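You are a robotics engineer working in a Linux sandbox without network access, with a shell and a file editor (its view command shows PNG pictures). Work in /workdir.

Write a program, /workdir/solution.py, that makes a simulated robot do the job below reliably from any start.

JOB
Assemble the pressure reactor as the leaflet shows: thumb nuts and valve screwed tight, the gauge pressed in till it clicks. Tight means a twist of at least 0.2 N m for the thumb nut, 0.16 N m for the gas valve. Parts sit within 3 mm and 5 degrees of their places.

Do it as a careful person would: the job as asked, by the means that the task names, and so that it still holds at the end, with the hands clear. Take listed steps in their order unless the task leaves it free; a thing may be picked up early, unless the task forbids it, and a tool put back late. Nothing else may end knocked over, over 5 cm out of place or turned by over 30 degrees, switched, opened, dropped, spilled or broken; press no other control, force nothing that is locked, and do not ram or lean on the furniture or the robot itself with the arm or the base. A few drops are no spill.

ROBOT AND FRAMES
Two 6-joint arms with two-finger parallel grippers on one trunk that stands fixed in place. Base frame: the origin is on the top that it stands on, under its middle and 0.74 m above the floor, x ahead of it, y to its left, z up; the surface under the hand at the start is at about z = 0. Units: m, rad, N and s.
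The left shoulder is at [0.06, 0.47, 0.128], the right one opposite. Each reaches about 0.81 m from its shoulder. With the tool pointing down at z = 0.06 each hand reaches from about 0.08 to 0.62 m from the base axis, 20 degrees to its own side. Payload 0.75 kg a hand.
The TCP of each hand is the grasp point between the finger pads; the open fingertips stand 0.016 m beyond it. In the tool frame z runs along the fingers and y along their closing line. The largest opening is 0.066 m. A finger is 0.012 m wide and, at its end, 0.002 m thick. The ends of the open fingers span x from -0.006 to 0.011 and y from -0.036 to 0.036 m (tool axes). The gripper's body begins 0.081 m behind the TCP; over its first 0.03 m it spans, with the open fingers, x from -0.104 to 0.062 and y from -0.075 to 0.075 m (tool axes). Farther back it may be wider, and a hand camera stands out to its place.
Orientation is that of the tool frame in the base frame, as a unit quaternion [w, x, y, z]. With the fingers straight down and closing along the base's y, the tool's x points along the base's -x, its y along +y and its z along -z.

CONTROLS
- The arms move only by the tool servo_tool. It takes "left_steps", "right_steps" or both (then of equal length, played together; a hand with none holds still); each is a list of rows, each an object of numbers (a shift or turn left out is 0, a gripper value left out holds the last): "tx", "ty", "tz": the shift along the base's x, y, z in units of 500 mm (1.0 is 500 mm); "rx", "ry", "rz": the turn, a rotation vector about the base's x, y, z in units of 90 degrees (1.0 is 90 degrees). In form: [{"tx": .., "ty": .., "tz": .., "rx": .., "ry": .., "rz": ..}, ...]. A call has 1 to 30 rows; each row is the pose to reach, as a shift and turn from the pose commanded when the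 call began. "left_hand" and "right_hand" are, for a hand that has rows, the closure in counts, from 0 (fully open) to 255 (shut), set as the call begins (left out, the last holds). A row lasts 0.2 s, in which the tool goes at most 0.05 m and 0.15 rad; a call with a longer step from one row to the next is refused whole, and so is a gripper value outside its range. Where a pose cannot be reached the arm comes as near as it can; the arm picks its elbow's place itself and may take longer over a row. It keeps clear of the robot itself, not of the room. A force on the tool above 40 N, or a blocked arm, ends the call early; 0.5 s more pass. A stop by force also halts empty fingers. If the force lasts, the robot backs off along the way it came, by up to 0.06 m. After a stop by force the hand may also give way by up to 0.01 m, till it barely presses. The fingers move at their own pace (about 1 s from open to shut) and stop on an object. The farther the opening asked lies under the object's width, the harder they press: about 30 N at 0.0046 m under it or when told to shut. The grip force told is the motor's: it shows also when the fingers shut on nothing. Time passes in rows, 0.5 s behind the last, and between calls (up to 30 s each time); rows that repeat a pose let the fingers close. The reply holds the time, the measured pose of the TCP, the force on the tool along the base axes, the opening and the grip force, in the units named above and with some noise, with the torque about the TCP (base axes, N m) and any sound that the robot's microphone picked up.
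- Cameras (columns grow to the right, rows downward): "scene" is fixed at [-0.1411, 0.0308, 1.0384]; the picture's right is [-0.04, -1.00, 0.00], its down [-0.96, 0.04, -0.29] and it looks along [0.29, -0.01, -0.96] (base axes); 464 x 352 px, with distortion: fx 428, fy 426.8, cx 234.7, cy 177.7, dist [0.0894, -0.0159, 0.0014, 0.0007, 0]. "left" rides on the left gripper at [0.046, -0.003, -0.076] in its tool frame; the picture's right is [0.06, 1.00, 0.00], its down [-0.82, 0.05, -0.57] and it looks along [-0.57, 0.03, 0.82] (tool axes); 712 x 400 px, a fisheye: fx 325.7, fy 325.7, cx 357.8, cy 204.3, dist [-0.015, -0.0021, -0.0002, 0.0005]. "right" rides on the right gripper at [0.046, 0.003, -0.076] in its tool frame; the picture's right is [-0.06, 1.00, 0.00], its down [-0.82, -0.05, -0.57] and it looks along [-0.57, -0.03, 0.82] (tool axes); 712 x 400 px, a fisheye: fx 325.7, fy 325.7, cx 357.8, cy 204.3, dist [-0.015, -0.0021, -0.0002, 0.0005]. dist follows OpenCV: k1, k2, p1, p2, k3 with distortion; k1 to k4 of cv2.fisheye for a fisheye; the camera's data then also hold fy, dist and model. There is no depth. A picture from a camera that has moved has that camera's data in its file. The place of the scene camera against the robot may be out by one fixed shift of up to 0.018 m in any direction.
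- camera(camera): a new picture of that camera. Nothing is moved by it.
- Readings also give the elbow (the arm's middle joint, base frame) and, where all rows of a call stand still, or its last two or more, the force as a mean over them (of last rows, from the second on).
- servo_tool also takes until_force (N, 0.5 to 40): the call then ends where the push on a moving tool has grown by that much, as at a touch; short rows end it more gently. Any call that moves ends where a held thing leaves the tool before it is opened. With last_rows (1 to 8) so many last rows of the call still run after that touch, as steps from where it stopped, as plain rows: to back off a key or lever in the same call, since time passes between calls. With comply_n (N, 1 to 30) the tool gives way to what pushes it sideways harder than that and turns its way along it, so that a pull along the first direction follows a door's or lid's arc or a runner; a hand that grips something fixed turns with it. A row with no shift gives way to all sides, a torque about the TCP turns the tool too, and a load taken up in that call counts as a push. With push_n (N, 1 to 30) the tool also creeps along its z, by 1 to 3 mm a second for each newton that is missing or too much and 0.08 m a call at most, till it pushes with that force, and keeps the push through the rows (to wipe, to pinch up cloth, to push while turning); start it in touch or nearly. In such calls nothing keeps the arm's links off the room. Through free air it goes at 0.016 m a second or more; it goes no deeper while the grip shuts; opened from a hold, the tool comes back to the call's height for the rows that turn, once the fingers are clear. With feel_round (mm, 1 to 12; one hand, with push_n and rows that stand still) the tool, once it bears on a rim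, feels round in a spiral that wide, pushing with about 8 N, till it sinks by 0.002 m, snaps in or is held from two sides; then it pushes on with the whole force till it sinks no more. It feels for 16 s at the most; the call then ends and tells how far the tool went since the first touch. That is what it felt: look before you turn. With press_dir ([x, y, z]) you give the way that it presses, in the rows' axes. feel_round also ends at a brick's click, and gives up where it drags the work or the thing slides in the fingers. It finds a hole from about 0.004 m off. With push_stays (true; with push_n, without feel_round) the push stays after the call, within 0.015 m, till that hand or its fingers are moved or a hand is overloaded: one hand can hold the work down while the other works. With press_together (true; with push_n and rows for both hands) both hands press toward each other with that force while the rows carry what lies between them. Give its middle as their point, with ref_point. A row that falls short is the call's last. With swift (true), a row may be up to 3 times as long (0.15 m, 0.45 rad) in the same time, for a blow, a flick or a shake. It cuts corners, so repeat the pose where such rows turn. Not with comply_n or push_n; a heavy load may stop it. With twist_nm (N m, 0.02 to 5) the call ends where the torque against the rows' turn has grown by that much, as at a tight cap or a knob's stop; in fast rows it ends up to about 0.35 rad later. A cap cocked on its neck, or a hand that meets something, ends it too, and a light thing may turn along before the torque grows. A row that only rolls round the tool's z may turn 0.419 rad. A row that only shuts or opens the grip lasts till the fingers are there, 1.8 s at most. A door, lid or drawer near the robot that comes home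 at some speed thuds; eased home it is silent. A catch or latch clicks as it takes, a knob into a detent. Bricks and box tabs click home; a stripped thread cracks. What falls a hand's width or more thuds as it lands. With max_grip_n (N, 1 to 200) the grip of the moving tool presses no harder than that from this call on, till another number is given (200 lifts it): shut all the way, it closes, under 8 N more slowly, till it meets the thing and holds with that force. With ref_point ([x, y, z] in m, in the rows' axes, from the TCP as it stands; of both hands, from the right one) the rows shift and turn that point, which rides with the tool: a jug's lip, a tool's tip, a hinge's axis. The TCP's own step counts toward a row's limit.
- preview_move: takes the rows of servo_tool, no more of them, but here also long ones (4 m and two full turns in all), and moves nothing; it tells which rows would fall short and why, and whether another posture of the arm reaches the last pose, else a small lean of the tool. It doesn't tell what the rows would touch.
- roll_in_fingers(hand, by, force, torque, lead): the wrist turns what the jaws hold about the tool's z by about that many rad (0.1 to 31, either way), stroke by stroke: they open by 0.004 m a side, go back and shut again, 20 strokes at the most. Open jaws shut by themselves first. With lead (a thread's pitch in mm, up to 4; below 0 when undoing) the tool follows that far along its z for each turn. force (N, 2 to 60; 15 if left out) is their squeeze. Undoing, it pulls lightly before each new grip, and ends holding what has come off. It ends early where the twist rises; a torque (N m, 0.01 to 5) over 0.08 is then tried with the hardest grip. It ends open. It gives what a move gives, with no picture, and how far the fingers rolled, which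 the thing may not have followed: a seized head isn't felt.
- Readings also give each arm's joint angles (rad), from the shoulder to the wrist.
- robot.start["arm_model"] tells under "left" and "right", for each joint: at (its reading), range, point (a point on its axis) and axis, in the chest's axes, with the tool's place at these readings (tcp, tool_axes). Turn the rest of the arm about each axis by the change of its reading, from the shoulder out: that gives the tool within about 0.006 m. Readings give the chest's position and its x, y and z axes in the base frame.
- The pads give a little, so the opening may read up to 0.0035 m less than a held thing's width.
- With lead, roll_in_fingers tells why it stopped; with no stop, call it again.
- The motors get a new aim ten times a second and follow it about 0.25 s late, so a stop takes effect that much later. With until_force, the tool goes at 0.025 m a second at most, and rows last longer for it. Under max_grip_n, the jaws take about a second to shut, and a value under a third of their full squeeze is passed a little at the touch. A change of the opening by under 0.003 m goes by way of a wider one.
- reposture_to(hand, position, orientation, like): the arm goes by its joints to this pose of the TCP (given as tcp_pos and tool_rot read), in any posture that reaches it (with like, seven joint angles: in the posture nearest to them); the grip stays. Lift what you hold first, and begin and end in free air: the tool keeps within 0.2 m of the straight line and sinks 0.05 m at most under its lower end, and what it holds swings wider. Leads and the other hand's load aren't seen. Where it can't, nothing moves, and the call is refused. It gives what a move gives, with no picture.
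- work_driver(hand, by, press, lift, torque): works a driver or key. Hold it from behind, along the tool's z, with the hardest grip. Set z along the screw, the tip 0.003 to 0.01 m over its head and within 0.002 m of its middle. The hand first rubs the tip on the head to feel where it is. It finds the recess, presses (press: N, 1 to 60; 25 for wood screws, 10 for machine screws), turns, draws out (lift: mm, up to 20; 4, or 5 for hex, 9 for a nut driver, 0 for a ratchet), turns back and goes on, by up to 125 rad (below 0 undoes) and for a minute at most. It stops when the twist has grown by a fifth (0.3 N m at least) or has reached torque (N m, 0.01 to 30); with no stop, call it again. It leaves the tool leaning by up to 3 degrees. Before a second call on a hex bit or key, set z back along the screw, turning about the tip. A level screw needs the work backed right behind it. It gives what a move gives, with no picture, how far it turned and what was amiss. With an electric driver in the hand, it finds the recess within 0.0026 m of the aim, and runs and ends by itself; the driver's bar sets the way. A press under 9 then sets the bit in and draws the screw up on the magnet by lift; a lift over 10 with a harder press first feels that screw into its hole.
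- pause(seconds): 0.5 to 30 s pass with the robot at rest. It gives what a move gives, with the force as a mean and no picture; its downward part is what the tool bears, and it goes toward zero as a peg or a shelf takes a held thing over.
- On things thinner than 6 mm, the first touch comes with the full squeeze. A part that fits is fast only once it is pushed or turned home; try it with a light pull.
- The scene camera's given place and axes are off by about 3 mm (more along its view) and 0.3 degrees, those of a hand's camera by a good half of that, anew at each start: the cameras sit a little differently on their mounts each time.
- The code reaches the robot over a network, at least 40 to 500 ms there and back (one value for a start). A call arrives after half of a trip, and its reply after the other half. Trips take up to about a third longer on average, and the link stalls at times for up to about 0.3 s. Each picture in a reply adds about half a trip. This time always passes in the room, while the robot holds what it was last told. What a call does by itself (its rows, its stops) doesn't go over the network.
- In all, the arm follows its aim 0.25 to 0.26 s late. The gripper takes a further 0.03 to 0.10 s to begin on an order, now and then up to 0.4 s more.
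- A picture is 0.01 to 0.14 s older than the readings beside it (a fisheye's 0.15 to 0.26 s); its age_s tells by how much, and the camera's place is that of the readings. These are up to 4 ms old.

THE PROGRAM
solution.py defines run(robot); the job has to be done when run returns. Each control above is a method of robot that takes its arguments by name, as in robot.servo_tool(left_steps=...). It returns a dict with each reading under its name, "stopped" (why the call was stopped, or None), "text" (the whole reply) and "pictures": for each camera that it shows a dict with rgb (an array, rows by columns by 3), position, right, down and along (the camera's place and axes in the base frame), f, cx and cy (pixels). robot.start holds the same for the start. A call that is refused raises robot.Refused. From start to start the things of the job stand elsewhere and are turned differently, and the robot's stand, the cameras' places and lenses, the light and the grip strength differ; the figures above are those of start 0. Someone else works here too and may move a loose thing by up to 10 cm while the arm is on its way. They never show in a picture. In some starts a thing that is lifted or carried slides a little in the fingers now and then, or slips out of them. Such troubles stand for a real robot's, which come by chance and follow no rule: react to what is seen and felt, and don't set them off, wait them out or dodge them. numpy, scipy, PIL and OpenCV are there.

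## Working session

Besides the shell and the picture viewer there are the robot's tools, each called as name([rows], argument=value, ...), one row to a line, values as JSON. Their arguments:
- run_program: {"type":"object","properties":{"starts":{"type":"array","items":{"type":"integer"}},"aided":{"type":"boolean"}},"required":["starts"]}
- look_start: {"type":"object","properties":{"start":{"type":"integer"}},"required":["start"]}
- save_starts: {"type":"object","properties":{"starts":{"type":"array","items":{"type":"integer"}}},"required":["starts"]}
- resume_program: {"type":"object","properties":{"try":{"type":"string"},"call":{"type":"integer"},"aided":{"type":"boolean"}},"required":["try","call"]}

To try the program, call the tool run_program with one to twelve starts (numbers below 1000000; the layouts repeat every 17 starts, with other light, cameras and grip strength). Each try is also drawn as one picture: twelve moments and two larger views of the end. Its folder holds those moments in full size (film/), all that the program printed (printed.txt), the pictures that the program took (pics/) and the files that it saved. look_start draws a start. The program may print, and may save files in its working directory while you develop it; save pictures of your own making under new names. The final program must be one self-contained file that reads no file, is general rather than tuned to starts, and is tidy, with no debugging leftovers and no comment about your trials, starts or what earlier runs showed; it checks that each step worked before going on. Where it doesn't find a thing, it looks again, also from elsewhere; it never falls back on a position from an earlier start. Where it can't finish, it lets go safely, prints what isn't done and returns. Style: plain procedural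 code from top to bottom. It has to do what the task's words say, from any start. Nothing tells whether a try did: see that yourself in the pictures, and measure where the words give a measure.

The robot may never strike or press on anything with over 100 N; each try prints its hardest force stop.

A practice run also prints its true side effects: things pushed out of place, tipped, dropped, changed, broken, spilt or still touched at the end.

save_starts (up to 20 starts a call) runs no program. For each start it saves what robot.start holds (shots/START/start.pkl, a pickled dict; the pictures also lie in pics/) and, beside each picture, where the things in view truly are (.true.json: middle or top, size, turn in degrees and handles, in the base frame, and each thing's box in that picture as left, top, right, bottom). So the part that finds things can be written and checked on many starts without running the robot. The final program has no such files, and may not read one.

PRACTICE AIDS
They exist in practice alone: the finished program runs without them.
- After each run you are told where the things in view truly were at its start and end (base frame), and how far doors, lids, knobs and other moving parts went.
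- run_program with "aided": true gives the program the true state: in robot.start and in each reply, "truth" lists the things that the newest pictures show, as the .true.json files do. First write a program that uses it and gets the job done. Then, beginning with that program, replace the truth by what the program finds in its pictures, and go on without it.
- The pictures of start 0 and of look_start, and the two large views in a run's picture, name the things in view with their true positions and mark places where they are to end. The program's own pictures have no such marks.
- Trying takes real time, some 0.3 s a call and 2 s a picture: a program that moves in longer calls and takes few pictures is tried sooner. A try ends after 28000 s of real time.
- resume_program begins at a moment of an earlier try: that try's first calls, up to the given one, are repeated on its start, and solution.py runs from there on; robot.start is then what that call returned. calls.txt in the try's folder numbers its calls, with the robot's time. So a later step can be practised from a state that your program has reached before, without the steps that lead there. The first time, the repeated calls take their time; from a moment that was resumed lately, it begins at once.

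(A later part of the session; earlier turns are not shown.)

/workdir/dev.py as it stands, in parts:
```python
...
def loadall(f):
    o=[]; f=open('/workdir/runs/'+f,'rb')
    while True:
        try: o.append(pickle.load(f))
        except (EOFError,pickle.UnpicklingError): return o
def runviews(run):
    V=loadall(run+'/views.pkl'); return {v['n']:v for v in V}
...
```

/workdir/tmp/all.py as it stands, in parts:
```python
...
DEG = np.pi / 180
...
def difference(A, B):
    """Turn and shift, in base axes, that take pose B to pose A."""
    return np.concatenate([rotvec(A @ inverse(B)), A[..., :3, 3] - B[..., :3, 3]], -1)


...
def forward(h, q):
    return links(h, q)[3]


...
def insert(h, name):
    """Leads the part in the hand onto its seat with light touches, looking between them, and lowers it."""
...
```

View /workdir/tmp/m.png

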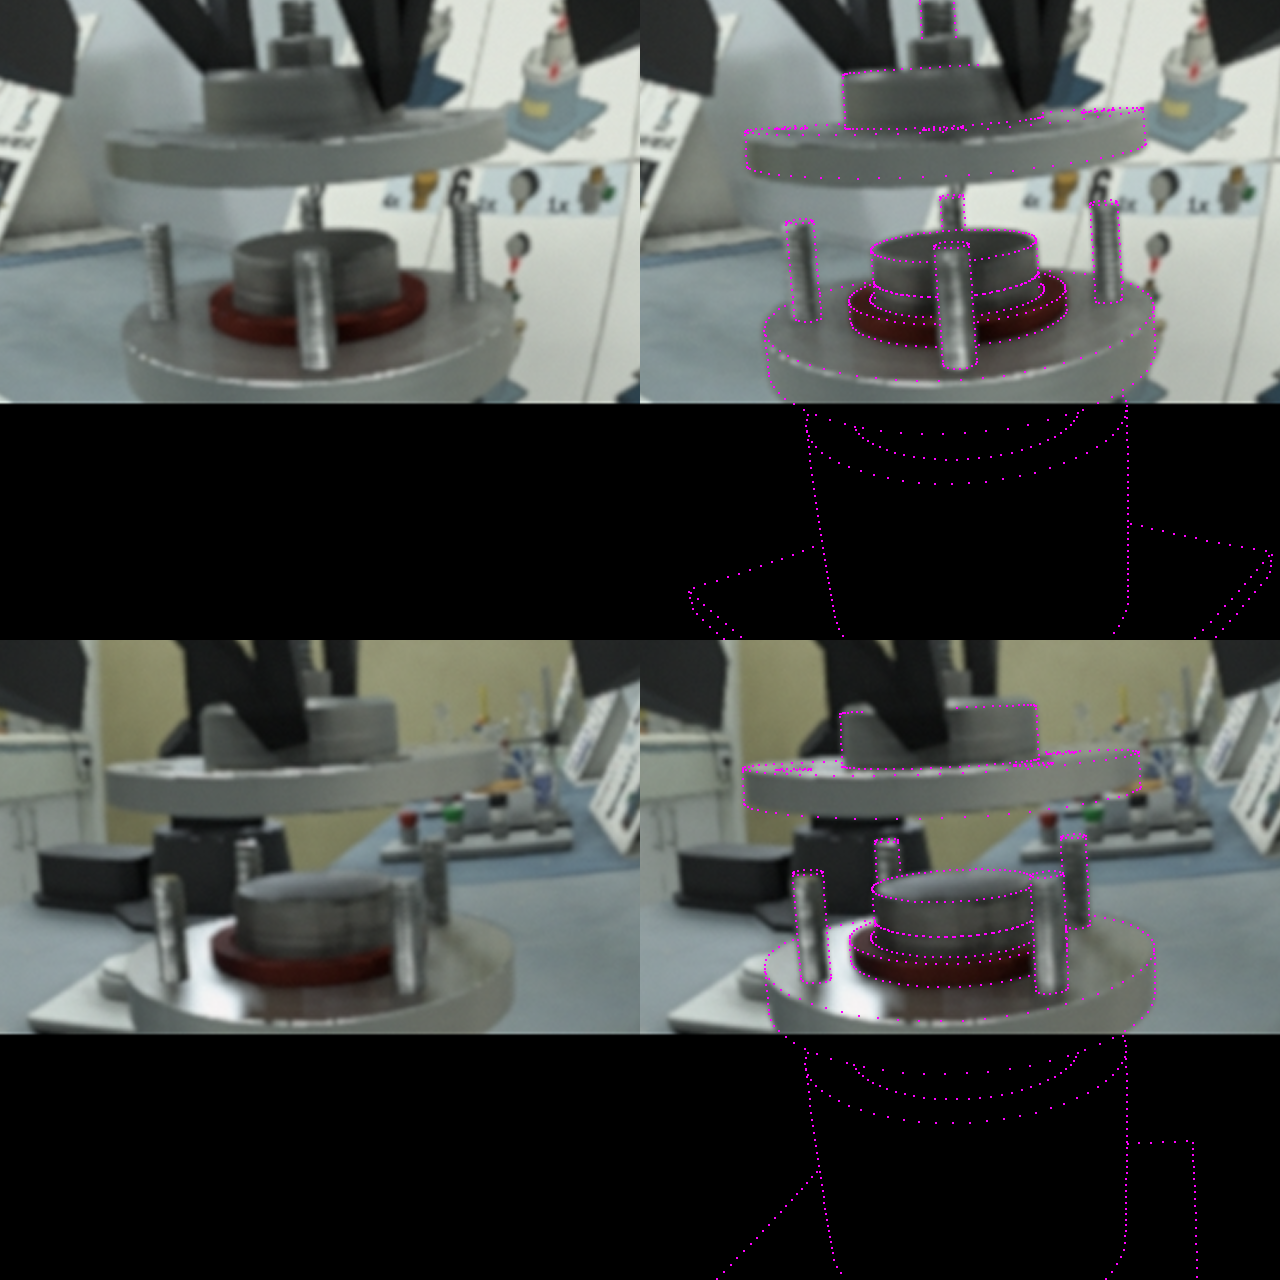

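```bash
cd /workdir; cat > tmp/t8.py <<'E'
import sys; sys.path.insert(0,'/workdir')
from dev import *
for run in sys.argv[1:]:
    F=loadall(run+'/fits.pkl'); V=runviews(run)
    for k,f in enumerate(F):
        if len(f['t1'])==2 and len(f['v0'])==3:
            W=[V[n] for n,_,_ in f['v0']]; h=W[-1]['hand']; T=[forward(h,w['q'][h]) for w in W]
            print(run,k,f['t1'][1]['kind'],h,[(difference(t,T[-1])[3:]*1e3).round(1).tolist() for t in T[:2]])
E
python3 tmp/t8.py 032_start120 032_start121 032_start122 032_start125; grep -n "PUT_ON head" -A75 runs/032_start120/log.txt | cut -c1-200 | grep -v "fit#"
```

```text
032_start120 4 liner left [[0.3, -0.8, -3.5], [0.5, -0.1, -0.3]]
032_start120 16 lid left [[0.6, -0.5, -2.5], [0.5, -0.1, -0.4]]
032_start120 28 gasket left [[0.8, -0.3, -3.4], [0.7, 0.1, 0.1]]
032_start120 40 head left [[0.8, -0.7, -3.1], [0.6, -0.3, -0.2]]
032_start120 49 head left [[0.9, 0.5, 0.8], [0.8, 0.0, 0.0]]
032_start120 58 head left [[1.3, -0.5, -2.9], [0.7, -0.1, 0.1]]
032_start120 67 head left [[1.4, -0.4, -2.8], [0.5, 0.0, -0.3]]
032_start121 4 liner left [[0.9, 0.6, -2.9], [0.2, 0.6, -0.0]]
032_start121 13 liner left [[0.1, -0.9, -2.2], [0.1, 0.3, -0.2]]
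032_start121 22 lid left [[0.8, 0.5, 1.7], [0.2, 0.3, -0.2]]
032_start121 59 nut left [[0.6, 0.1, -0.7], [0.6, 0.6, -0.1]]
032_start121 72 nut right [[-0.3, 0.3, 2.0], [-0.3, 0.1, 0.2]]
032_start121 86 nut left [[1.0, 0.3, -2.2], [0.3, 0.6, -0.1]]
032_start121 101 nut right [[-0.4, -0.0, 1.7], [0.0, -0.1, -0.1]]
032_start122 4 liner left [[0.6, -0.6, -3.4], [0.1, -0.3, -0.2]]
032_start122 16 lid left [[-0.2, -0.7, -1.8], [-0.5, -0.6, -0.2]]
032_start122 28 gasket left [[-0.9, -0.9, 2.3], [-0.9, -0.6, 0.3]]
032_start122 40 head left [[-0.9, -1.1, -1.7], [-0.7, -0.6, -0.2]]
032_start125 4 liner left [[0.8, -0.7, -3.7], [0.1, -0.4, -0.4]]
032_start125 16 lid right [[0.3, -0.0, 2.1], [-0.1, 0.1, 0.1]]
124:142 t322 c94 PUT_ON head
125-142 t322 c96 PLAN head left w 52.0 open 66.0 slant 12 at [224.8 219.5  25.2] relay None
126-142 t322 c96 PICK head
127-143 t330 c96   travel right [ 169.8 -310.2  271. ] [-0.2 -0.2  1. ]
128-144 t335 c96   travel left [272.8 216.   96.4] [ 0.3 -0.3 -0.7]
130-147 t343 c97   travel left [236.5 220.1  92.7] [ 0.2 -0.3 -0.6]
132-149 t345 c97   settle left 1 [ 0.2 -0.2 -0.7] [0.1 0.2 0.1]  [2.3, -3.7, -0.4]
133-151 t347 c97   settle left 2 [-0.4  0.5  0.3] [ 0.1 -0.2 -0.1]  [-0.6, 1.9, 0.7]
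134-152 t349 c97   grip left 51.6 52.0 33.1 True
135-153 t351 c97   glide left [-0.   0.7 -1.8]  [0.1, -0.2, -10.3] 51.6 
136-153 t351 c97 INSERT left head
137-155 t360 c97   travel left [289.5  -7.7 199.3] [-0.7 -0.2 -2.2]
138-156 t361 c97   settle left 1 [-0.3 -0.4 -0.2] [0.1 0.2 0.1] seat [ -0.4  -0.4 155.8] tilt 0.2 [3.7, -8.7, -4.9]
139-157 t366 c97   travel right [207.9 -95.  189.2] [-1.  -0.2 -2.3]
140-160 t376 c98   travel right [ 327.2 -123.9  191.8] [ 0.8 -0.5  0.3]
144-162 t376 c100 MEASURE head seat [ -1.7  -1.3 156.5] tilt 0.4
145-163 t379 c100   settle left 1 [ 0.1 -0.4 -0.1] [-0.   0.   0.1] seat [  0.1  -0.4 147.9] tilt 0.0 [3.5, -8.7, -3.8]
149-165 t379 c101 MEASURE head seat [  0.8  -0.3 149.2] tilt 0.2
150-166 t382 c101   settle left 1 [-0.1  0.3 -0.7] [0.2 0.1 0.2] seat [ -0.2   0.4 142.3] tilt 0.2 [4.1, -9.4, -4.3]
151-167 t384 c101   glide left [-0.5  0.5  3.4] seat [ -0.5   0.4 136.9] tilt 0.2 [1.3, -5.2, -5.0] 51.6 
152-168 t385 c101   glide left [-1.   0.4 -3.8] seat [ -1.6   1.  143.2] tilt 0.2 [-3.7, 7.7, -9.0] 51.6 
153-173 t390 c101   settle left 5 [ 1.6  0.3 -0. ] [-0.   0.1  0. ] seat [  1.1   0.6 142.9] tilt 0.1 [1.0, -2.5, -7.2]
154-174 t391 c101   glide left [0.4 0.5 3.5] seat [  0.2   0.6 137.1] tilt 0.5 [4.0, -8.5, -3.9] 51.6 
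155-175 t393 c101   glide left [-0.4 -0.2 -3.8] seat [ -0.4   0.6 143.2] tilt 0.0 [-4.0, 7.3, -8.1] 51.6 
156-180 t397 c101   settle left 5 [ 0.2 -0.2 -2.1] [ 0.2  0.1 -0.1] seat [  0.2  -0.9 140.9] tilt 0.2 [-2.2, 7.4, -8.8]
157-181 t399 c101   glide left [-0.6 -0.4  3.4] seat [ -0.4  -1.3 136.9] tilt 0.4 [3.4, -7.1, -3.2] 51.6 
158-182 t400 c101   glide left [-0.2  0.5 -2.5] seat [ -0.5  -0.7 144.5] tilt 0.2 [-2.6, 8.1, -8.9] 51.6 
159-183 t401 c102   settle left 1 [-0.5 -0.8 -1.9] [ 0.3  0.1 -0.1] seat [ -0.5  -0.6 146. ] tilt 0.3 [-3.1, 7.3, -8.4]
163-185 t401 c103 MEASURE head seat [ -0.6   1.  146. ] tilt 0.5
164-189 t406 c103   settle left 4 [-0.2  0.2 -0.8] [ 0.2  0.1 -0.1] seat [  0.3   1.  142.2] tilt 0.2 [-3.4, 7.5, -9.9]
165-190 t408 c103   glide left [-0.6 -0.4  3.7] seat [  0.1   0.3 137.2] tilt 0.3 [3.3, -7.9, -4.7] 51.6 
166-191 t409 c103   glide left [-0.3 -0.5 -2.6] seat [ -0.2   0.1 144.4] tilt 0.1 [-2.9, 8.2, -9.0] 51.6 
167-193 t411 c103   settle left 2 [-0.3 -0.1  0.5] [ 0.1  0.1 -0.2] seat [ -1.4  -0.2 143.5] tilt 0.1 [3.0, -9.4, -3.3]
168-194 t413 c103   glide left [-0.4  0.6  4.8] seat [ -1.4   0.3 138.3] tilt 0.4 [4.2, -8.5, -3.0] 51.6 
169-195 t414 c103   glide left [-0.3  0.3 -2.9] seat [ -1.6   0.8 144.1] tilt 0.3 [-2.3, 7.9, -8.7] 51.6 
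170-197 t416 c103   settle left 2 [-0.3  0.1  0.2] [-0.1  0.3  0.1] seat [  0.6  -0.6 143.1] tilt 0.4 [-0.2, 0.5, -8.7]
171-198 t418 c103   glide left [0.3 0.5 5.9] seat [  1.4  -0.3 139.4] tilt 0.4 [2.7, -8.1, -2.0] 51.6 
172-199 t419 c103   glide left [ 0.1  0.4 -0.6] seat [  1.7   0.1 146.4] tilt 0.5 [-3.3, 7.9, -8.9] 51.6 
173-200 t420 c103   settle left 1 [ 0.1  0.  -1. ] [-0.1  0.1  0.2] seat [  0.1   0.  147. ] tilt 0.1 [-2.9, 7.8, -9.2]
174-201 t428 c104   travel right [271.2 -90.5 182.8] [-2.3 -2.6 -6.2]
175-204 t438 c106   travel right [144.1 -96.1 197.9] [-1.3  0.5 -0.6]
179-206 t438 c108 MEASURE head seat [ -1.8  -3.7 147.2] tilt 1.0
180-211 t445 c108   settle left 5 [-0.6 -0.6  2.4] [-0.5 -0.2  0. ] seat [ -0.9   0.4 145.5] tilt 0.5 [3.5, -7.8, -4.7]
181-212 t448 c108   glide left [-1.1 -0.9  5.4] seat [ -1.3   0.2 138.9] tilt 0.6 [3.6, -8.0, -3.4] 51.6 
182-213 t449 c108   glide left [ 0.4  0.3 -2.4] seat [ -1.    0.7 144.6] tilt 0.2 [-3.4, 6.9, -9.7] 51.6 
183-218 t454 c108   settle left 5 [-0.9 -0.3 -2.2] [0.3 0.2 0.1] seat [ -1.6  -1.4 140.8] tilt 0.3 [-2.4, 6.1, -8.0]
184-219 t455 c108   glide left [-0.2 -0.5  3.6] seat [ -0.8  -1.8 137.1] tilt 0.1 [3.1, -7.3, -4.6] 51.6 
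185-220 t456 c108   glide left [ 0.2  0.4 -1.7] seat [ -0.6  -1.4 145.3] tilt 0.2 [-3.3, 8.2, -8.4] 51.6 
186-221 t457 c108   settle left 1 [-0.3 -0.2  1.1] [-0.2  0.  -0. ] seat [  1.2   0.3 144.1] tilt 0.2 [3.3, -9.0, -5.0]
187-222 t460 c108   glide left [ 0.3 -0.1  6.9] seat [  1.8   0.  140.4] tilt 0.8 [2.6, -5.5, -5.4] 51.6 
188-223 t461 c108   glide left [-0.3 -0.  -3.1] seat [  1.5   0.  143.9] tilt 0.7 [-3.4, 6.3, -8.8] 51.6 
189-225 t462 c108   settle left 2 [-0.2 -0.4 -1.1] [ 0.2 -0.  -0.1] seat [ -0.1  -0.3 146.9] tilt 0.2 [-0.1, -0.1, -8.5]
193-227 t462 c109 MEASURE head seat [  0.9   0.6 145.7] tilt 0.4
194-232 t468 c110   settle left 5 [-0.1 -0.8 -2.2] [-0.1  0.2  0.1] seat [ -1.7  -0.2 140.8] tilt 0.2 [1.8, -0.3, -4.2]
195-233 t470 c110   glide left [ 0.6 -0.1  3.4] seat [ -1.    0.4 136.9] tilt 0.3 [3.0, -7.7, -5.1] 51.6 
196-234 t471 c110   glide left [ 0.3  0.5 -3.6] seat [ -0.7   1.1 143.4] tilt 0.4 [-3.1, 7.0, -9.3] 51.6 
197-239 t476 c110   settle left 5 [ 0.1  0.1 -3.4] [0.5 0.  0.1] seat [  0.8  -1.2 139.6] tilt 0.5 [-1.2, 4.0, -8.3]
198-240 t477 c110   glide left [0.1 0.8 4.3] seat [  0.8  -0.8 137.8] tilt 0.1 [2.9, -6.6, -2.5] 51.6 
199-241 t479 c110   glide left [-0.5 -0.2 -2. ] seat [  0.2  -0.9 145. ] tilt 0.3 [-2.9, 7.4, -9.2] 51.6 
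--
216:262 t502 c111 PUT_ON head
217-262 t502 c111 INSERT left head
218-263 t503 c112   travel left [288.1  -7.2 200.2] [-0.9  0.3 -2.1]
219-264 t504 c112   settle left 1 [1.3 0.1 1.8] [ 0.1 -0.3  0.2] seat [  1.4   0.1 157.8] tilt 0.3 [4.4, -8.6, -3.6]
220-265 t507 c113   travel right [207.1 -95.9 189.4] [ 0.2 -0.3 -3.6]
221-268 t519 c115   travel right [ 325.7 -126.3  193.4] [ 1.4 -2.1  0.4]
225-270 t519 c116 MEASURE head seat [ -1.1  -2.3 160. ] tilt 1.2
226-271 t522 c116   settle left 1 [-0.8  0.2 -1.6] [ 0.   0.1 -0.1] seat [ -0.9   0.2 146.4] tilt 0.1 [0.5, -1.0, -3.8]
230-273 t522 c118 MEASURE head seat [ -0.6   4.2 146.6] tilt 0.7
231-275 t526 c118   settle left 2 [-0.1 -0.1  1.3] [-0.1 -0.3 -0.1] seat [  0.1  -0.2 144.3] tilt 0.3 [3.2, -6.7, -4.6]
232-276 t528 c118   glide left [-0.5  0.   4.7] seat [ -0.3  -0.1 138.2] tilt 0.4 [1.4, -1.8, -6.1] 51.6 
233-277 t529 c118   glide left [-0.6  0.4 -2.6] seat [ -1.    0.4 144.4] tilt 0.1 [-2.4, 6.8, -8.6] 51.6 
234-279 t531 c118   settle left 2 [-0.1 -0.2 -0.7] [-0.   0.   0.2] seat [ -0.5   0.2 142.3] tilt 0.1 [1.9, -7.5, -6.0]
235-280 t533 c118   glide left [-0.2  0.1  4.2] seat [ -0.5   0.3 137.7] tilt 0.3 [3.3, -7.6, -3.3] 51.6 
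236-281 t534 c118   glide left [-0.2  0.9 -2.7] seat [ -0.7   1.4 144.3] tilt 0.2 [-2.0, 7.2, -9.5] 51.6 
237-286 t538 c118   settle left 5 [-0.5  0.2 -0.7] [ 0.   0.  -0.3] seat [ -0.4  -0.5 142.3] tilt 0.1 [0.0, 4.4, -8.0]
238-287 t540 c118   glide left [-0.4  0.4  4.2] seat [ -0.3  -0.3 137.7] tilt 0.2 [-1.3, 1.9, 10.8] 51.6 
239-288 t542 c118   glide left [-0.2  0.7 -4.3] seat [ -0.4   0.7 142.7] tilt 0.7 [-2.9, 7.0, -9.8] 51.6 
240-291 t544 c118   settle left 3 [-0.  -0.8 -3.1] [0.2 0.1 0. ] seat [ -0.1  -0.7 144.9] tilt 0.2 [-1.7, 3.8, -7.0]
244-293 t544 c119 MEASURE head seat [ -0.5  -0.4 144.7] tilt 1.3
245-298 t550 c119   settle left 5 [ 0.3  0.4 -1.7] [0.2 0.1 0.1] seat [  0.8   1.3 141.3] tilt 0.2 [-2.9, 6.5, -9.1]
246-299 t552 c119   glide left [0.2 0.4 3.6] seat [  0.8   1.1 137.1] tilt 0.2 [2.7, -7.8, -2.8] 51.6 
247-300 t553 c119   glide left [ 0.1 -0.1 -2.2] seat [  1.    1.1 144.8] tilt 0.0 [-3.0, 6.6, -9.2] 51.6 
248-305 t558 c119   settle left 5 [-0.1  0.1 -0.5] [ 0.1 -0.1 -0. ] seat [ -1.1   0.  142.5] tilt 0.2 [0.3, -0.6, -9.0]
249-306 t560 c119   glide left [-0.2 -0.1  5.8] seat [ -1.   -0.7 139.3] tilt 0.8 [1.7, -7.2, -2.5] 51.6 
250-307 t560 c119   glide left [ 0.8  0.9 -1.9] seat [ -0.3   0.2 145.1] tilt 0.7 [-3.1, 7.8, -9.4] 51.6 
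251-310 t563 c120   settle left 3 [-0.2  0.3 -1.3] [ 0.1  0.1 -0.1] seat [  0.8  -0.3 141.7] tilt 0.2 [-2.8, 7.0, -8.6]
252-311 t565 c120   glide left [ 1.9 -0.1  4.9] seat [  3.1  -0.8 138.3] tilt 0.2 [0.3, -3.8, 10.3] 51.6 
253-312 t566 c120   glide left [ 0.  -0.2 -2.2] seat [  3.1  -0.7 144.8] tilt 0.3 [-2.9, 8.2, -8.0] 51.6 
254-313 t567 c120   settle left 1 [-0.4  0.1  1.3] [-0.1 -0.  -0.2] seat [ -0.3   0.1 149.3] tilt 0.1 [3.0, -8.0, -4.7]
255-314 t574 c121   travel right [273.7 -89.1 190.9] [ 0.4 -0.6  1.6]
256-317 t585 c122   travel right [144.4 -97.5 196.9] [-0.8 -0.4 -1.8]
260-319 t585 c124 MEASURE head seat [ -2.3  -1.7 153.4] tilt 0.5
261-324 t592 c124   settle left 5 [-0.1 -1.1 -1.6] [-0.1  0.2 -0. ] seat [ -0.6   0.2 141.4] tilt 0.3 [-1.1, 2.2, -6.3]
262-325 t594 c124   glide left [0.7 0.8 5.1] seat [  0.4   1.8 138.6] tilt 0.7 [3.1, -9.7, -2.7] 51.6 
263-326 t595 c124   glide left [ 0.1  1.8 -1.3] seat [  0.7   3.8 145.7] tilt 0.4 [-0.5, 1.1, -9.1] 51.6 
264-328 t597 c124   settle left 2 [-0.2  0.3 -0.3] [ 0.1  0.1 -0.2] seat [ -0.9  -0.9 142.7] tilt 0.1 [0.5, -0.6, -7.9]
265-329 t599 c124   glide left [-0.1 -0.4  5.1] seat [ -0.6  -1.9 138.6] tilt 0.6 [2.9, -7.7, -4.7] 51.6 
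266-330 t600 c124   glide left [0.  0.2 1.1] seat [ -0.5  -1.8 148.1] tilt 0.8 [0.3, 1.1, -8.8] 51.6 
267-331 t601 c124   settle left 1 [ 0.3 -0.1  0.5] [-0.3 -0.   0.2] seat [  1.8   0.3 143.5] tilt 0.3 [-0.1, -1.1, -4.7]
268-332 t603 c124   glide left [-0.8 -0.7 -2.2] seat [  0.4  -0.  131.3] tilt 0.4 [-0.1, -1.6, -3.8] 51.6 
269-333 t604 c124   glide left [-0.4 -0.3  0.3] seat [ -0.1  -0.3 117.3] tilt 0.4 [-0.1, -1.0, -3.7] 51.6 
270-335 t607 c124   glide left [ 0.  -0.2  0.2]  [-0.4, 1.3, -2.5] 62.5 
274-337 t607 c125 INSPECT head [ -1.7  -0.7 115.1] tilt 3.7 yaw -179.9
275-337 t607 c125 SETBACK in put_on the head doesn't sit right
276-337 t607 c125 RETRY the head doesn't sit right
277:337 t607 c125 PUT_ON head
278-337 t607 c127 PLAN head right w 52.0 open 66.0 slant 12 at [290.3  -7.9 136.5] relay None
279-337 t607 c127 PICK head
280-338 t616 c127   travel left [170.7 308.5 269.3] [ 0.7 -1.4 -0.7]
281-339 t619 c127   travel right [243.1   2.6 208.9] [-0.8  0.1  0.6]
283-340 t619 c127 SETBACK in pick the head isn't where it was
284-340 t619 c127 RETRY the head isn't where it was
```

```bash
cd /workdir; cat > tmp/t9.py <<'E'
import sys; sys.path.insert(0,'/workdir')
from dev import *
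run=sys.argv[1]; h=sys.argv[2]; a,b=int(sys.argv[3]),int(sys.argv[4]); M=loadall(run+'/mov.pkl'); V=runviews(run); E=[]
for m in M:
    if m['h']==h: E+=[(m['n']-.5,'before',m['q0'],m['c0']),(m['n'],'after t%.0f'%m['t'],m['q'],m['aims'][-1])]
    else: E+=[(m['n'],'other moved t%.0f rows %d'%(m['t'],len(m['aims'])),None,None)]
for v in V.values(): E.append((v['call'],'view '+v['hand'],v['q'][h],None))
for n,t,q,c in sorted(E,key=lambda e:e[0]):
    if a<=n<=b: print(n,t,'' if q is None else ((forward(h,q)[:3,3]*1e3).round(1),(q/DEG).round(2)),'' if c is None else ((c-q)/DEG).round(2))
E
python3 tmp/t9.py 032_start120 left 154 166 | sed 's/array//g'; python3 tmp/t9.py 032_start121 right 300 313| sed 's/array//g'; sed -n 154,166p runs/032_start120/calls.txt | cut -c1-200
```

```text
154 after t358 (([280.6,  17.1, 245.6]), ([  66.66,   25.81,   50.65,   -6.69,   95.68, -103.73])) [-0.   -0.94 -1.12 -0.2  -0.02 -0.31]
154.5 before (([280.6,  17.1, 245.6]), ([  66.66,   25.81,   50.65,   -6.69,   95.68, -103.73])) [-0.   -0.94 -1.12 -0.2  -0.02 -0.31]
155 after t360 (([283.3,  -3.8, 194.4]), ([  67.77,   34.63,   45.53,   -7.98,   97.55, -114.62])) [ 0.09 -1.11 -0.67 -0.28 -0.23 -0.08]
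155.5 before (([283.3,  -3.8, 194.4]), ([  67.77,   34.63,   45.53,   -7.98,   97.55, -114.62])) [ 0.09 -1.11 -0.67 -0.28 -0.23 -0.08]
156 after t361 (([283.7,  -3.7, 182.4]), ([  67.72,   33.78,   49.31,   -7.9 ,   94.35, -113.87])) [ 0.1  -4.27  0.42 -0.37 -0.77  0.17]
157 other moved t366 rows 21  
158 view right (([283.3,  -3.6, 182.9]), ([  67.73,   33.44,   49.81,   -7.84,   93.94, -113.92])) 
159 other moved t373 rows 30  
160 other moved t376 rows 13  
161 view right (([283.1,  -3.2, 185.7]), ([  67.75,   33.05,   49.96,   -7.9 ,   93.81, -113.91])) 
162 view left (([282.5,  -2.9, 186. ]), ([  67.79,   32.94,   50.09,   -7.86,   93.84, -113.84])) 
162.5 before (([283.1,  -3.2, 185.7]), ([  67.75,   33.05,   49.96,   -7.9 ,   93.81, -113.91])) [ 0.07 -3.54 -0.23 -0.38 -0.23  0.21]
163 after t379 (([284.8,  -2.2, 177.1]), ([  67.66,   32.55,   52.51,   -8.18,   91.63, -113.85])) [-0.22 -4.22  0.37 -0.34 -0.64  0.11]
164 view right (([284.8,  -2.2, 177.1]), ([  67.66,   32.55,   52.51,   -8.18,   91.63, -113.85])) 
165 view left (([284.3,  -1.9, 177.4]), ([  67.69,   32.42,   52.68,   -8.17,   91.59, -113.83])) 
165.5 before (([284.8,  -2.2, 177.1]), ([  67.66,   32.55,   52.51,   -8.18,   91.63, -113.85])) [-0.22 -4.22  0.37 -0.34 -0.64  0.11]
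166 after t382 (([283.8,  -1.4, 170.1]), ([  67.79,   32.14,   54.56,   -8.33,   90.07, -113.38])) [ 0.14 -4.2   0.26 -0.32 -0.69  0.08]
300 after t637 (([132.6, -73.4,  26.3]), ([  60.4 ,   19.79,  116.04,   54.78,   54.47, -111.69])) [ 0.23 -0.17  0.36  0.56 -0.57 -0.24]
300.5 before (([132.6, -73.4,  26.3]), ([  60.4 ,   19.79,  116.04,   54.78,   54.47, -111.69])) [ 0.23 -0.17  0.36  0.56 -0.57 -0.24]
301 after t638 (([131.8, -73.8,  24.3]), ([  60.6 ,   19.84,  116.31,   54.81,   53.95, -111.62])) [ 0.06 -0.16  0.23  0.62 -0.27 -0.31]
301.5 before (([131.8, -73.8,  24.3]), ([  60.6 ,   19.84,  116.31,   54.81,   53.95, -111.62])) [ 0.06 -0.16  0.23  0.62 -0.27 -0.31]
302 after t640 (([131.4, -74.2,  23.8]), ([  60.57,   19.87,  116.46,   55.03,   53.94, -111.83])) [ 0.09 -0.19  0.08  0.4  -0.27 -0.1 ]
302.5 before (([131.4, -74.2,  23.8]), ([  60.57,   19.87,  116.46,   55.03,   53.94, -111.83])) [ 0.09 -0.19  0.08  0.4  -0.27 -0.1 ]
303 after t641 (([130.2, -73.2,  72.5]), ([  60.81,   13.79,  113.93,   50.36,   59.3 , -103.17])) [-0.15 -2.21 -0.35  0.48  0.32 -0.62]
303.5 before (([130.2, -73.2,  72.5]), ([  60.81,   13.79,  113.93,   50.36,   59.3 , -103.17])) [-0.15 -2.21 -0.35  0.48  0.32 -0.62]
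304 after t647 (([243.9,  53.4, 197.9]), ([  78.99,   14.78,   88.56,  -37.86,   41.11, -121.9 ])) [-0.18  0.08 -1.31  0.23 -0.04 -0.69]
304.5 before (([243.9,  53.4, 197.9]), ([  78.99,   14.78,   88.56,  -37.86,   41.11, -121.9 ])) [-0.18  0.08 -1.31  0.23 -0.04 -0.69]
305 after t648 (([247.5,  52.4, 182.3]), ([  78.58,   15.64,   90.29,  -39.54,   39.22, -119.39])) [-0.22  0.01 -0.69  0.07  0.16 -0.55]
306 other moved t652 rows 15  
307 view left (([248.2,  52. , 180.8]), ([  78.52,   15.73,   90.41,  -39.66,   39.16, -119.34])) 
308 other moved t658 rows 22  
309 view left (([248.1,  51.8, 179. ]), ([  78.49,   15.81,   90.58,  -39.64,   39.01, -119.35])) 
310 view right (([248.4,  51.7, 178.8]), ([  78.47,   15.84,   90.57,  -39.71,   39.04, -119.36])) 
310.5 before (([248.1,  51.8, 179. ]), ([  78.49,   15.81,   90.58,  -39.64,   39.01, -119.35])) [-0.13 -0.17 -0.98  0.18  0.37 -0.58]
311 after t662 (([247.5,  52.4, 173.4]), ([  80.65,   17.27,   91.02,  -49.18,   41.54, -105.28])) [ 0.11 -0.36 -0.12 -0.49  0.11  0.06]
311.5 before (([247.5,  52.4, 173.4]), ([  80.65,   17.27,   91.02,  -49.18,   41.54, -105.28])) [ 0.11 -0.36 -0.12 -0.49  0.11  0.06]
312 after t662 (([246.4,  53.3, 173.9]), ([  80.84,   17.24,   91.14,  -49.76,   41.36, -104.61])) [-0.06 -2.47 -0.07 -0.19 -0.32 -0.41]
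312.5 before (([246.4,  53.3, 173.9]), ([  80.84,   17.24,   91.14,  -49.76,   41.36, -104.61])) [-0.06 -2.47 -0.07 -0.19 -0.32 -0.41]
313 after t664 (([246.8,  53.7, 174.2]), ([  80.75,   17.2 ,   91.25,  -49.88,   40.99, -104.74])) [-0.39 -2.6  -0.06  0.36 -0.02 -0.77]
154 357.8 s servo_tool
155 359.5 s servo_tool
156 360.6 s servo_tool
157 365.6 s servo_tool
158 365.7 s camera
159 373.1 s servo_tool
160 376.3 s servo_tool
161 376.5 s camera
162 376.7 s camera
163 379.3 s servo_tool
164 379.5 s camera
165 379.7 s camera
166 381.9 s servo_tool
```

```bash
cd /workdir; for r in 021 022 023 025 026 027 028; do echo == $r; grep -c . runs/${r}_start4/log.txt; grep -c spin runs/${r}_start4/log.txt; done; tail -32 runs/028_start4/solution.py; grep -v truth runs/028_start4/log.txt | cut -c1-190 | tail -50
```

```text
== 021
81
5
== 022
54
16
== 023
85
1
== 025
4
0
== 026
75
14
== 027
30
1
== 028
15
0
def insert(h,T,depth,tries=8,rad=.7):
    rng=np.random.default_rng(1)
    for i in range(tries):
        if probe(h,T,rng.normal(size=2)*rad*MM*(i>0),depth): return True
        up(h,T)
    raise Exception('no entry')
def pick(h,name,x,y,z,az,w=None,**kw):
    goto(h,at(x,y,z+.1,az)); goto(h,at(x,y,z+.04,az),n=2,**({h+'_hand':counts(w)} if w else {})); snap(h,name); goto(h,at(x,y,z+.012,az),n=1,step=.01); goto(h,at(x,y,z,az),n=4,ztol=.8,step=.01)
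    assert abs(true(h)[2,3]-z)<.003; assert grip(h,255,**kw)[h+'_opening']>.005; line(h,[0,0,.03]); snap(h,name+' held')
def lower(h,d,f=6,step=.003):
    ST['contact']=1; r=line(h,[0,0,-d],step=step,until_force=f); ST['contact']=0; return r
def roll(h,**kw):
    a=true(h); t=ST['r']['time']; r=call('roll_in_fingers',hand=h,**kw); e=difference(true(h),a); CMD[h]=Q[h]
    say('roll',kw,mm(e[3:]),(e[:3]/DEG).round(1),mm(true(h)[:3,3]),r[h+'_contact_force'],r[h+'_wrist_torque'],r[h+'_opening'],round(r['time']-t,1),sound(r)); return r
def spin(h,ang,step=.38,dz=0,**kw):
    n=int(np.ceil(abs(ang)/step)); a=true(h); t=ST['r']['time']; q=Q[h]; q1=solve_arm(h,shift(0,0,dz)@forward(h,q)); q1[5]=q[5]+SIGN[h]*ang
    T0=forward(h,CMD[h]); c=q-droop(h,q)+BIAS[h]; rows=[]
    for k in range(-1,n):
        CMD[h]=c+(q1-q)*(k+1)/n; rows.append(dict(zip(['rx','ry','rz','tx','ty','tz'],map(float,difference(forward(h,CMD[h]),T0)/np.r_[[np.pi/2]*3,[.5]*3]))))
    r=call('servo_tool',**{h+'_steps':rows},**kw); e=difference(true(h),a)
    if r['stopped']: CMD[h]=Q[h]
    say('spin',ang,mm(e[3:]),((Q[h]-q)/DEG).round(1),mm(true(h)[:3,3]),r[h+'_contact_force'],r[h+'_wrist_torque'],r[h+'_opening'],round(r['time']-t,1),sound(r) or ''); return r
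def run(robot):
    begin(robot,456); h='left'; sync(h); sync('right')
    goto(h,shift(0,0,.06)@true(h)); goto(h,at(.2,.3,.28))
    h='right'; goto(h,shift(0,0,.12)@true(h))
    V=np.array([.36,.028,.03]); G=np.array([.159,.083,.04])
    for az,el in((20,50),(60,35),(100,35),(100,70)): 
        look(h,V,.15,az,el,'valve'); goto(h,shift(0,0,.04)@true(h))
    goto(h,shift(0,0,.1)@true(h))
    for az,el in((120,70),(120,30),(80,30),(40,35)): 
        look(h,G,.16,az,el,'gauge'); goto(h,shift(0,0,.04)@true(h))
459 goto left [258.4 118.4 249.5] 0 [-0.3  1.6  0.1] [ 0.1  0.1 -0.2] [-2.3, 3.7, -2.4] 0.0365 546.3
460 goto left [200. 300. 280.] 0 [-0.5 -2.  -1.6] [0.4 0.3 0.1] [1.8, -2.3, 1.8] 0.0365 549.6
461 goto right [271.  -62.2 287.8] 0 [ 1.2 -0.1 -4.8] [-0.4  0.  -0.2] [0.3, 0.2, -1.9] 0.066 551.4
462 TEXT ['stops so far: 1, the hardest at 58 N', 'stopped in row 17 (right hand): the force on the tool passed its limit at 58 N (the readings are from after the stop); the commanded pose i
462 goto right [330.6  17.3  84.5] 0 [-23.8 -11.2  48. ] [ 4.1  3.8 16.2] [0.8, -0.9, 6.0] 0.0653 556.0
464 TEXT ['stops so far: 1, the hardest at 58 N']
464 goto right [306.9   6.1 172.5] 0 [-0.6  1.  15.7] [ 2.  -0.1 -0.3] [1.5, 2.2, -0.5] 0.0661 557.6
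465 TEXT ['stops so far: 1, the hardest at 58 N']
465 goto right [337.8 -10.4  74.6] 0 [ 0.5 -1.1  7.4] [ 1.1  0.6 -0.1] [2.2, 3.5, -1.1] 0.0661 559.9
467 TEXT ['stops so far: 1, the hardest at 58 N']
467 goto right [338.3 -11.5 122. ] 0 [-1.7  0.6  7.8] [0.6 0.3 0.4] [0.1, -0.2, -2.7] 0.0661 561.4
468 TEXT ['stops so far: 1, the hardest at 58 N']
468 goto right [367.7 -15.6  74.6] 0 [ 0.1 -2.7  4.2] [-0.7  1.5 -0. ] [-4.5, -3.6, 0.8] 0.0661 564.3
470 TEXT ['stops so far: 1, the hardest at 58 N']
470 goto right [367.8 -18.4 118.8] 0 [0.1 2.1 0.3] [-0.1  1.   0.2] [0.6, 0.3, -2.5] 0.0661 565.8
```

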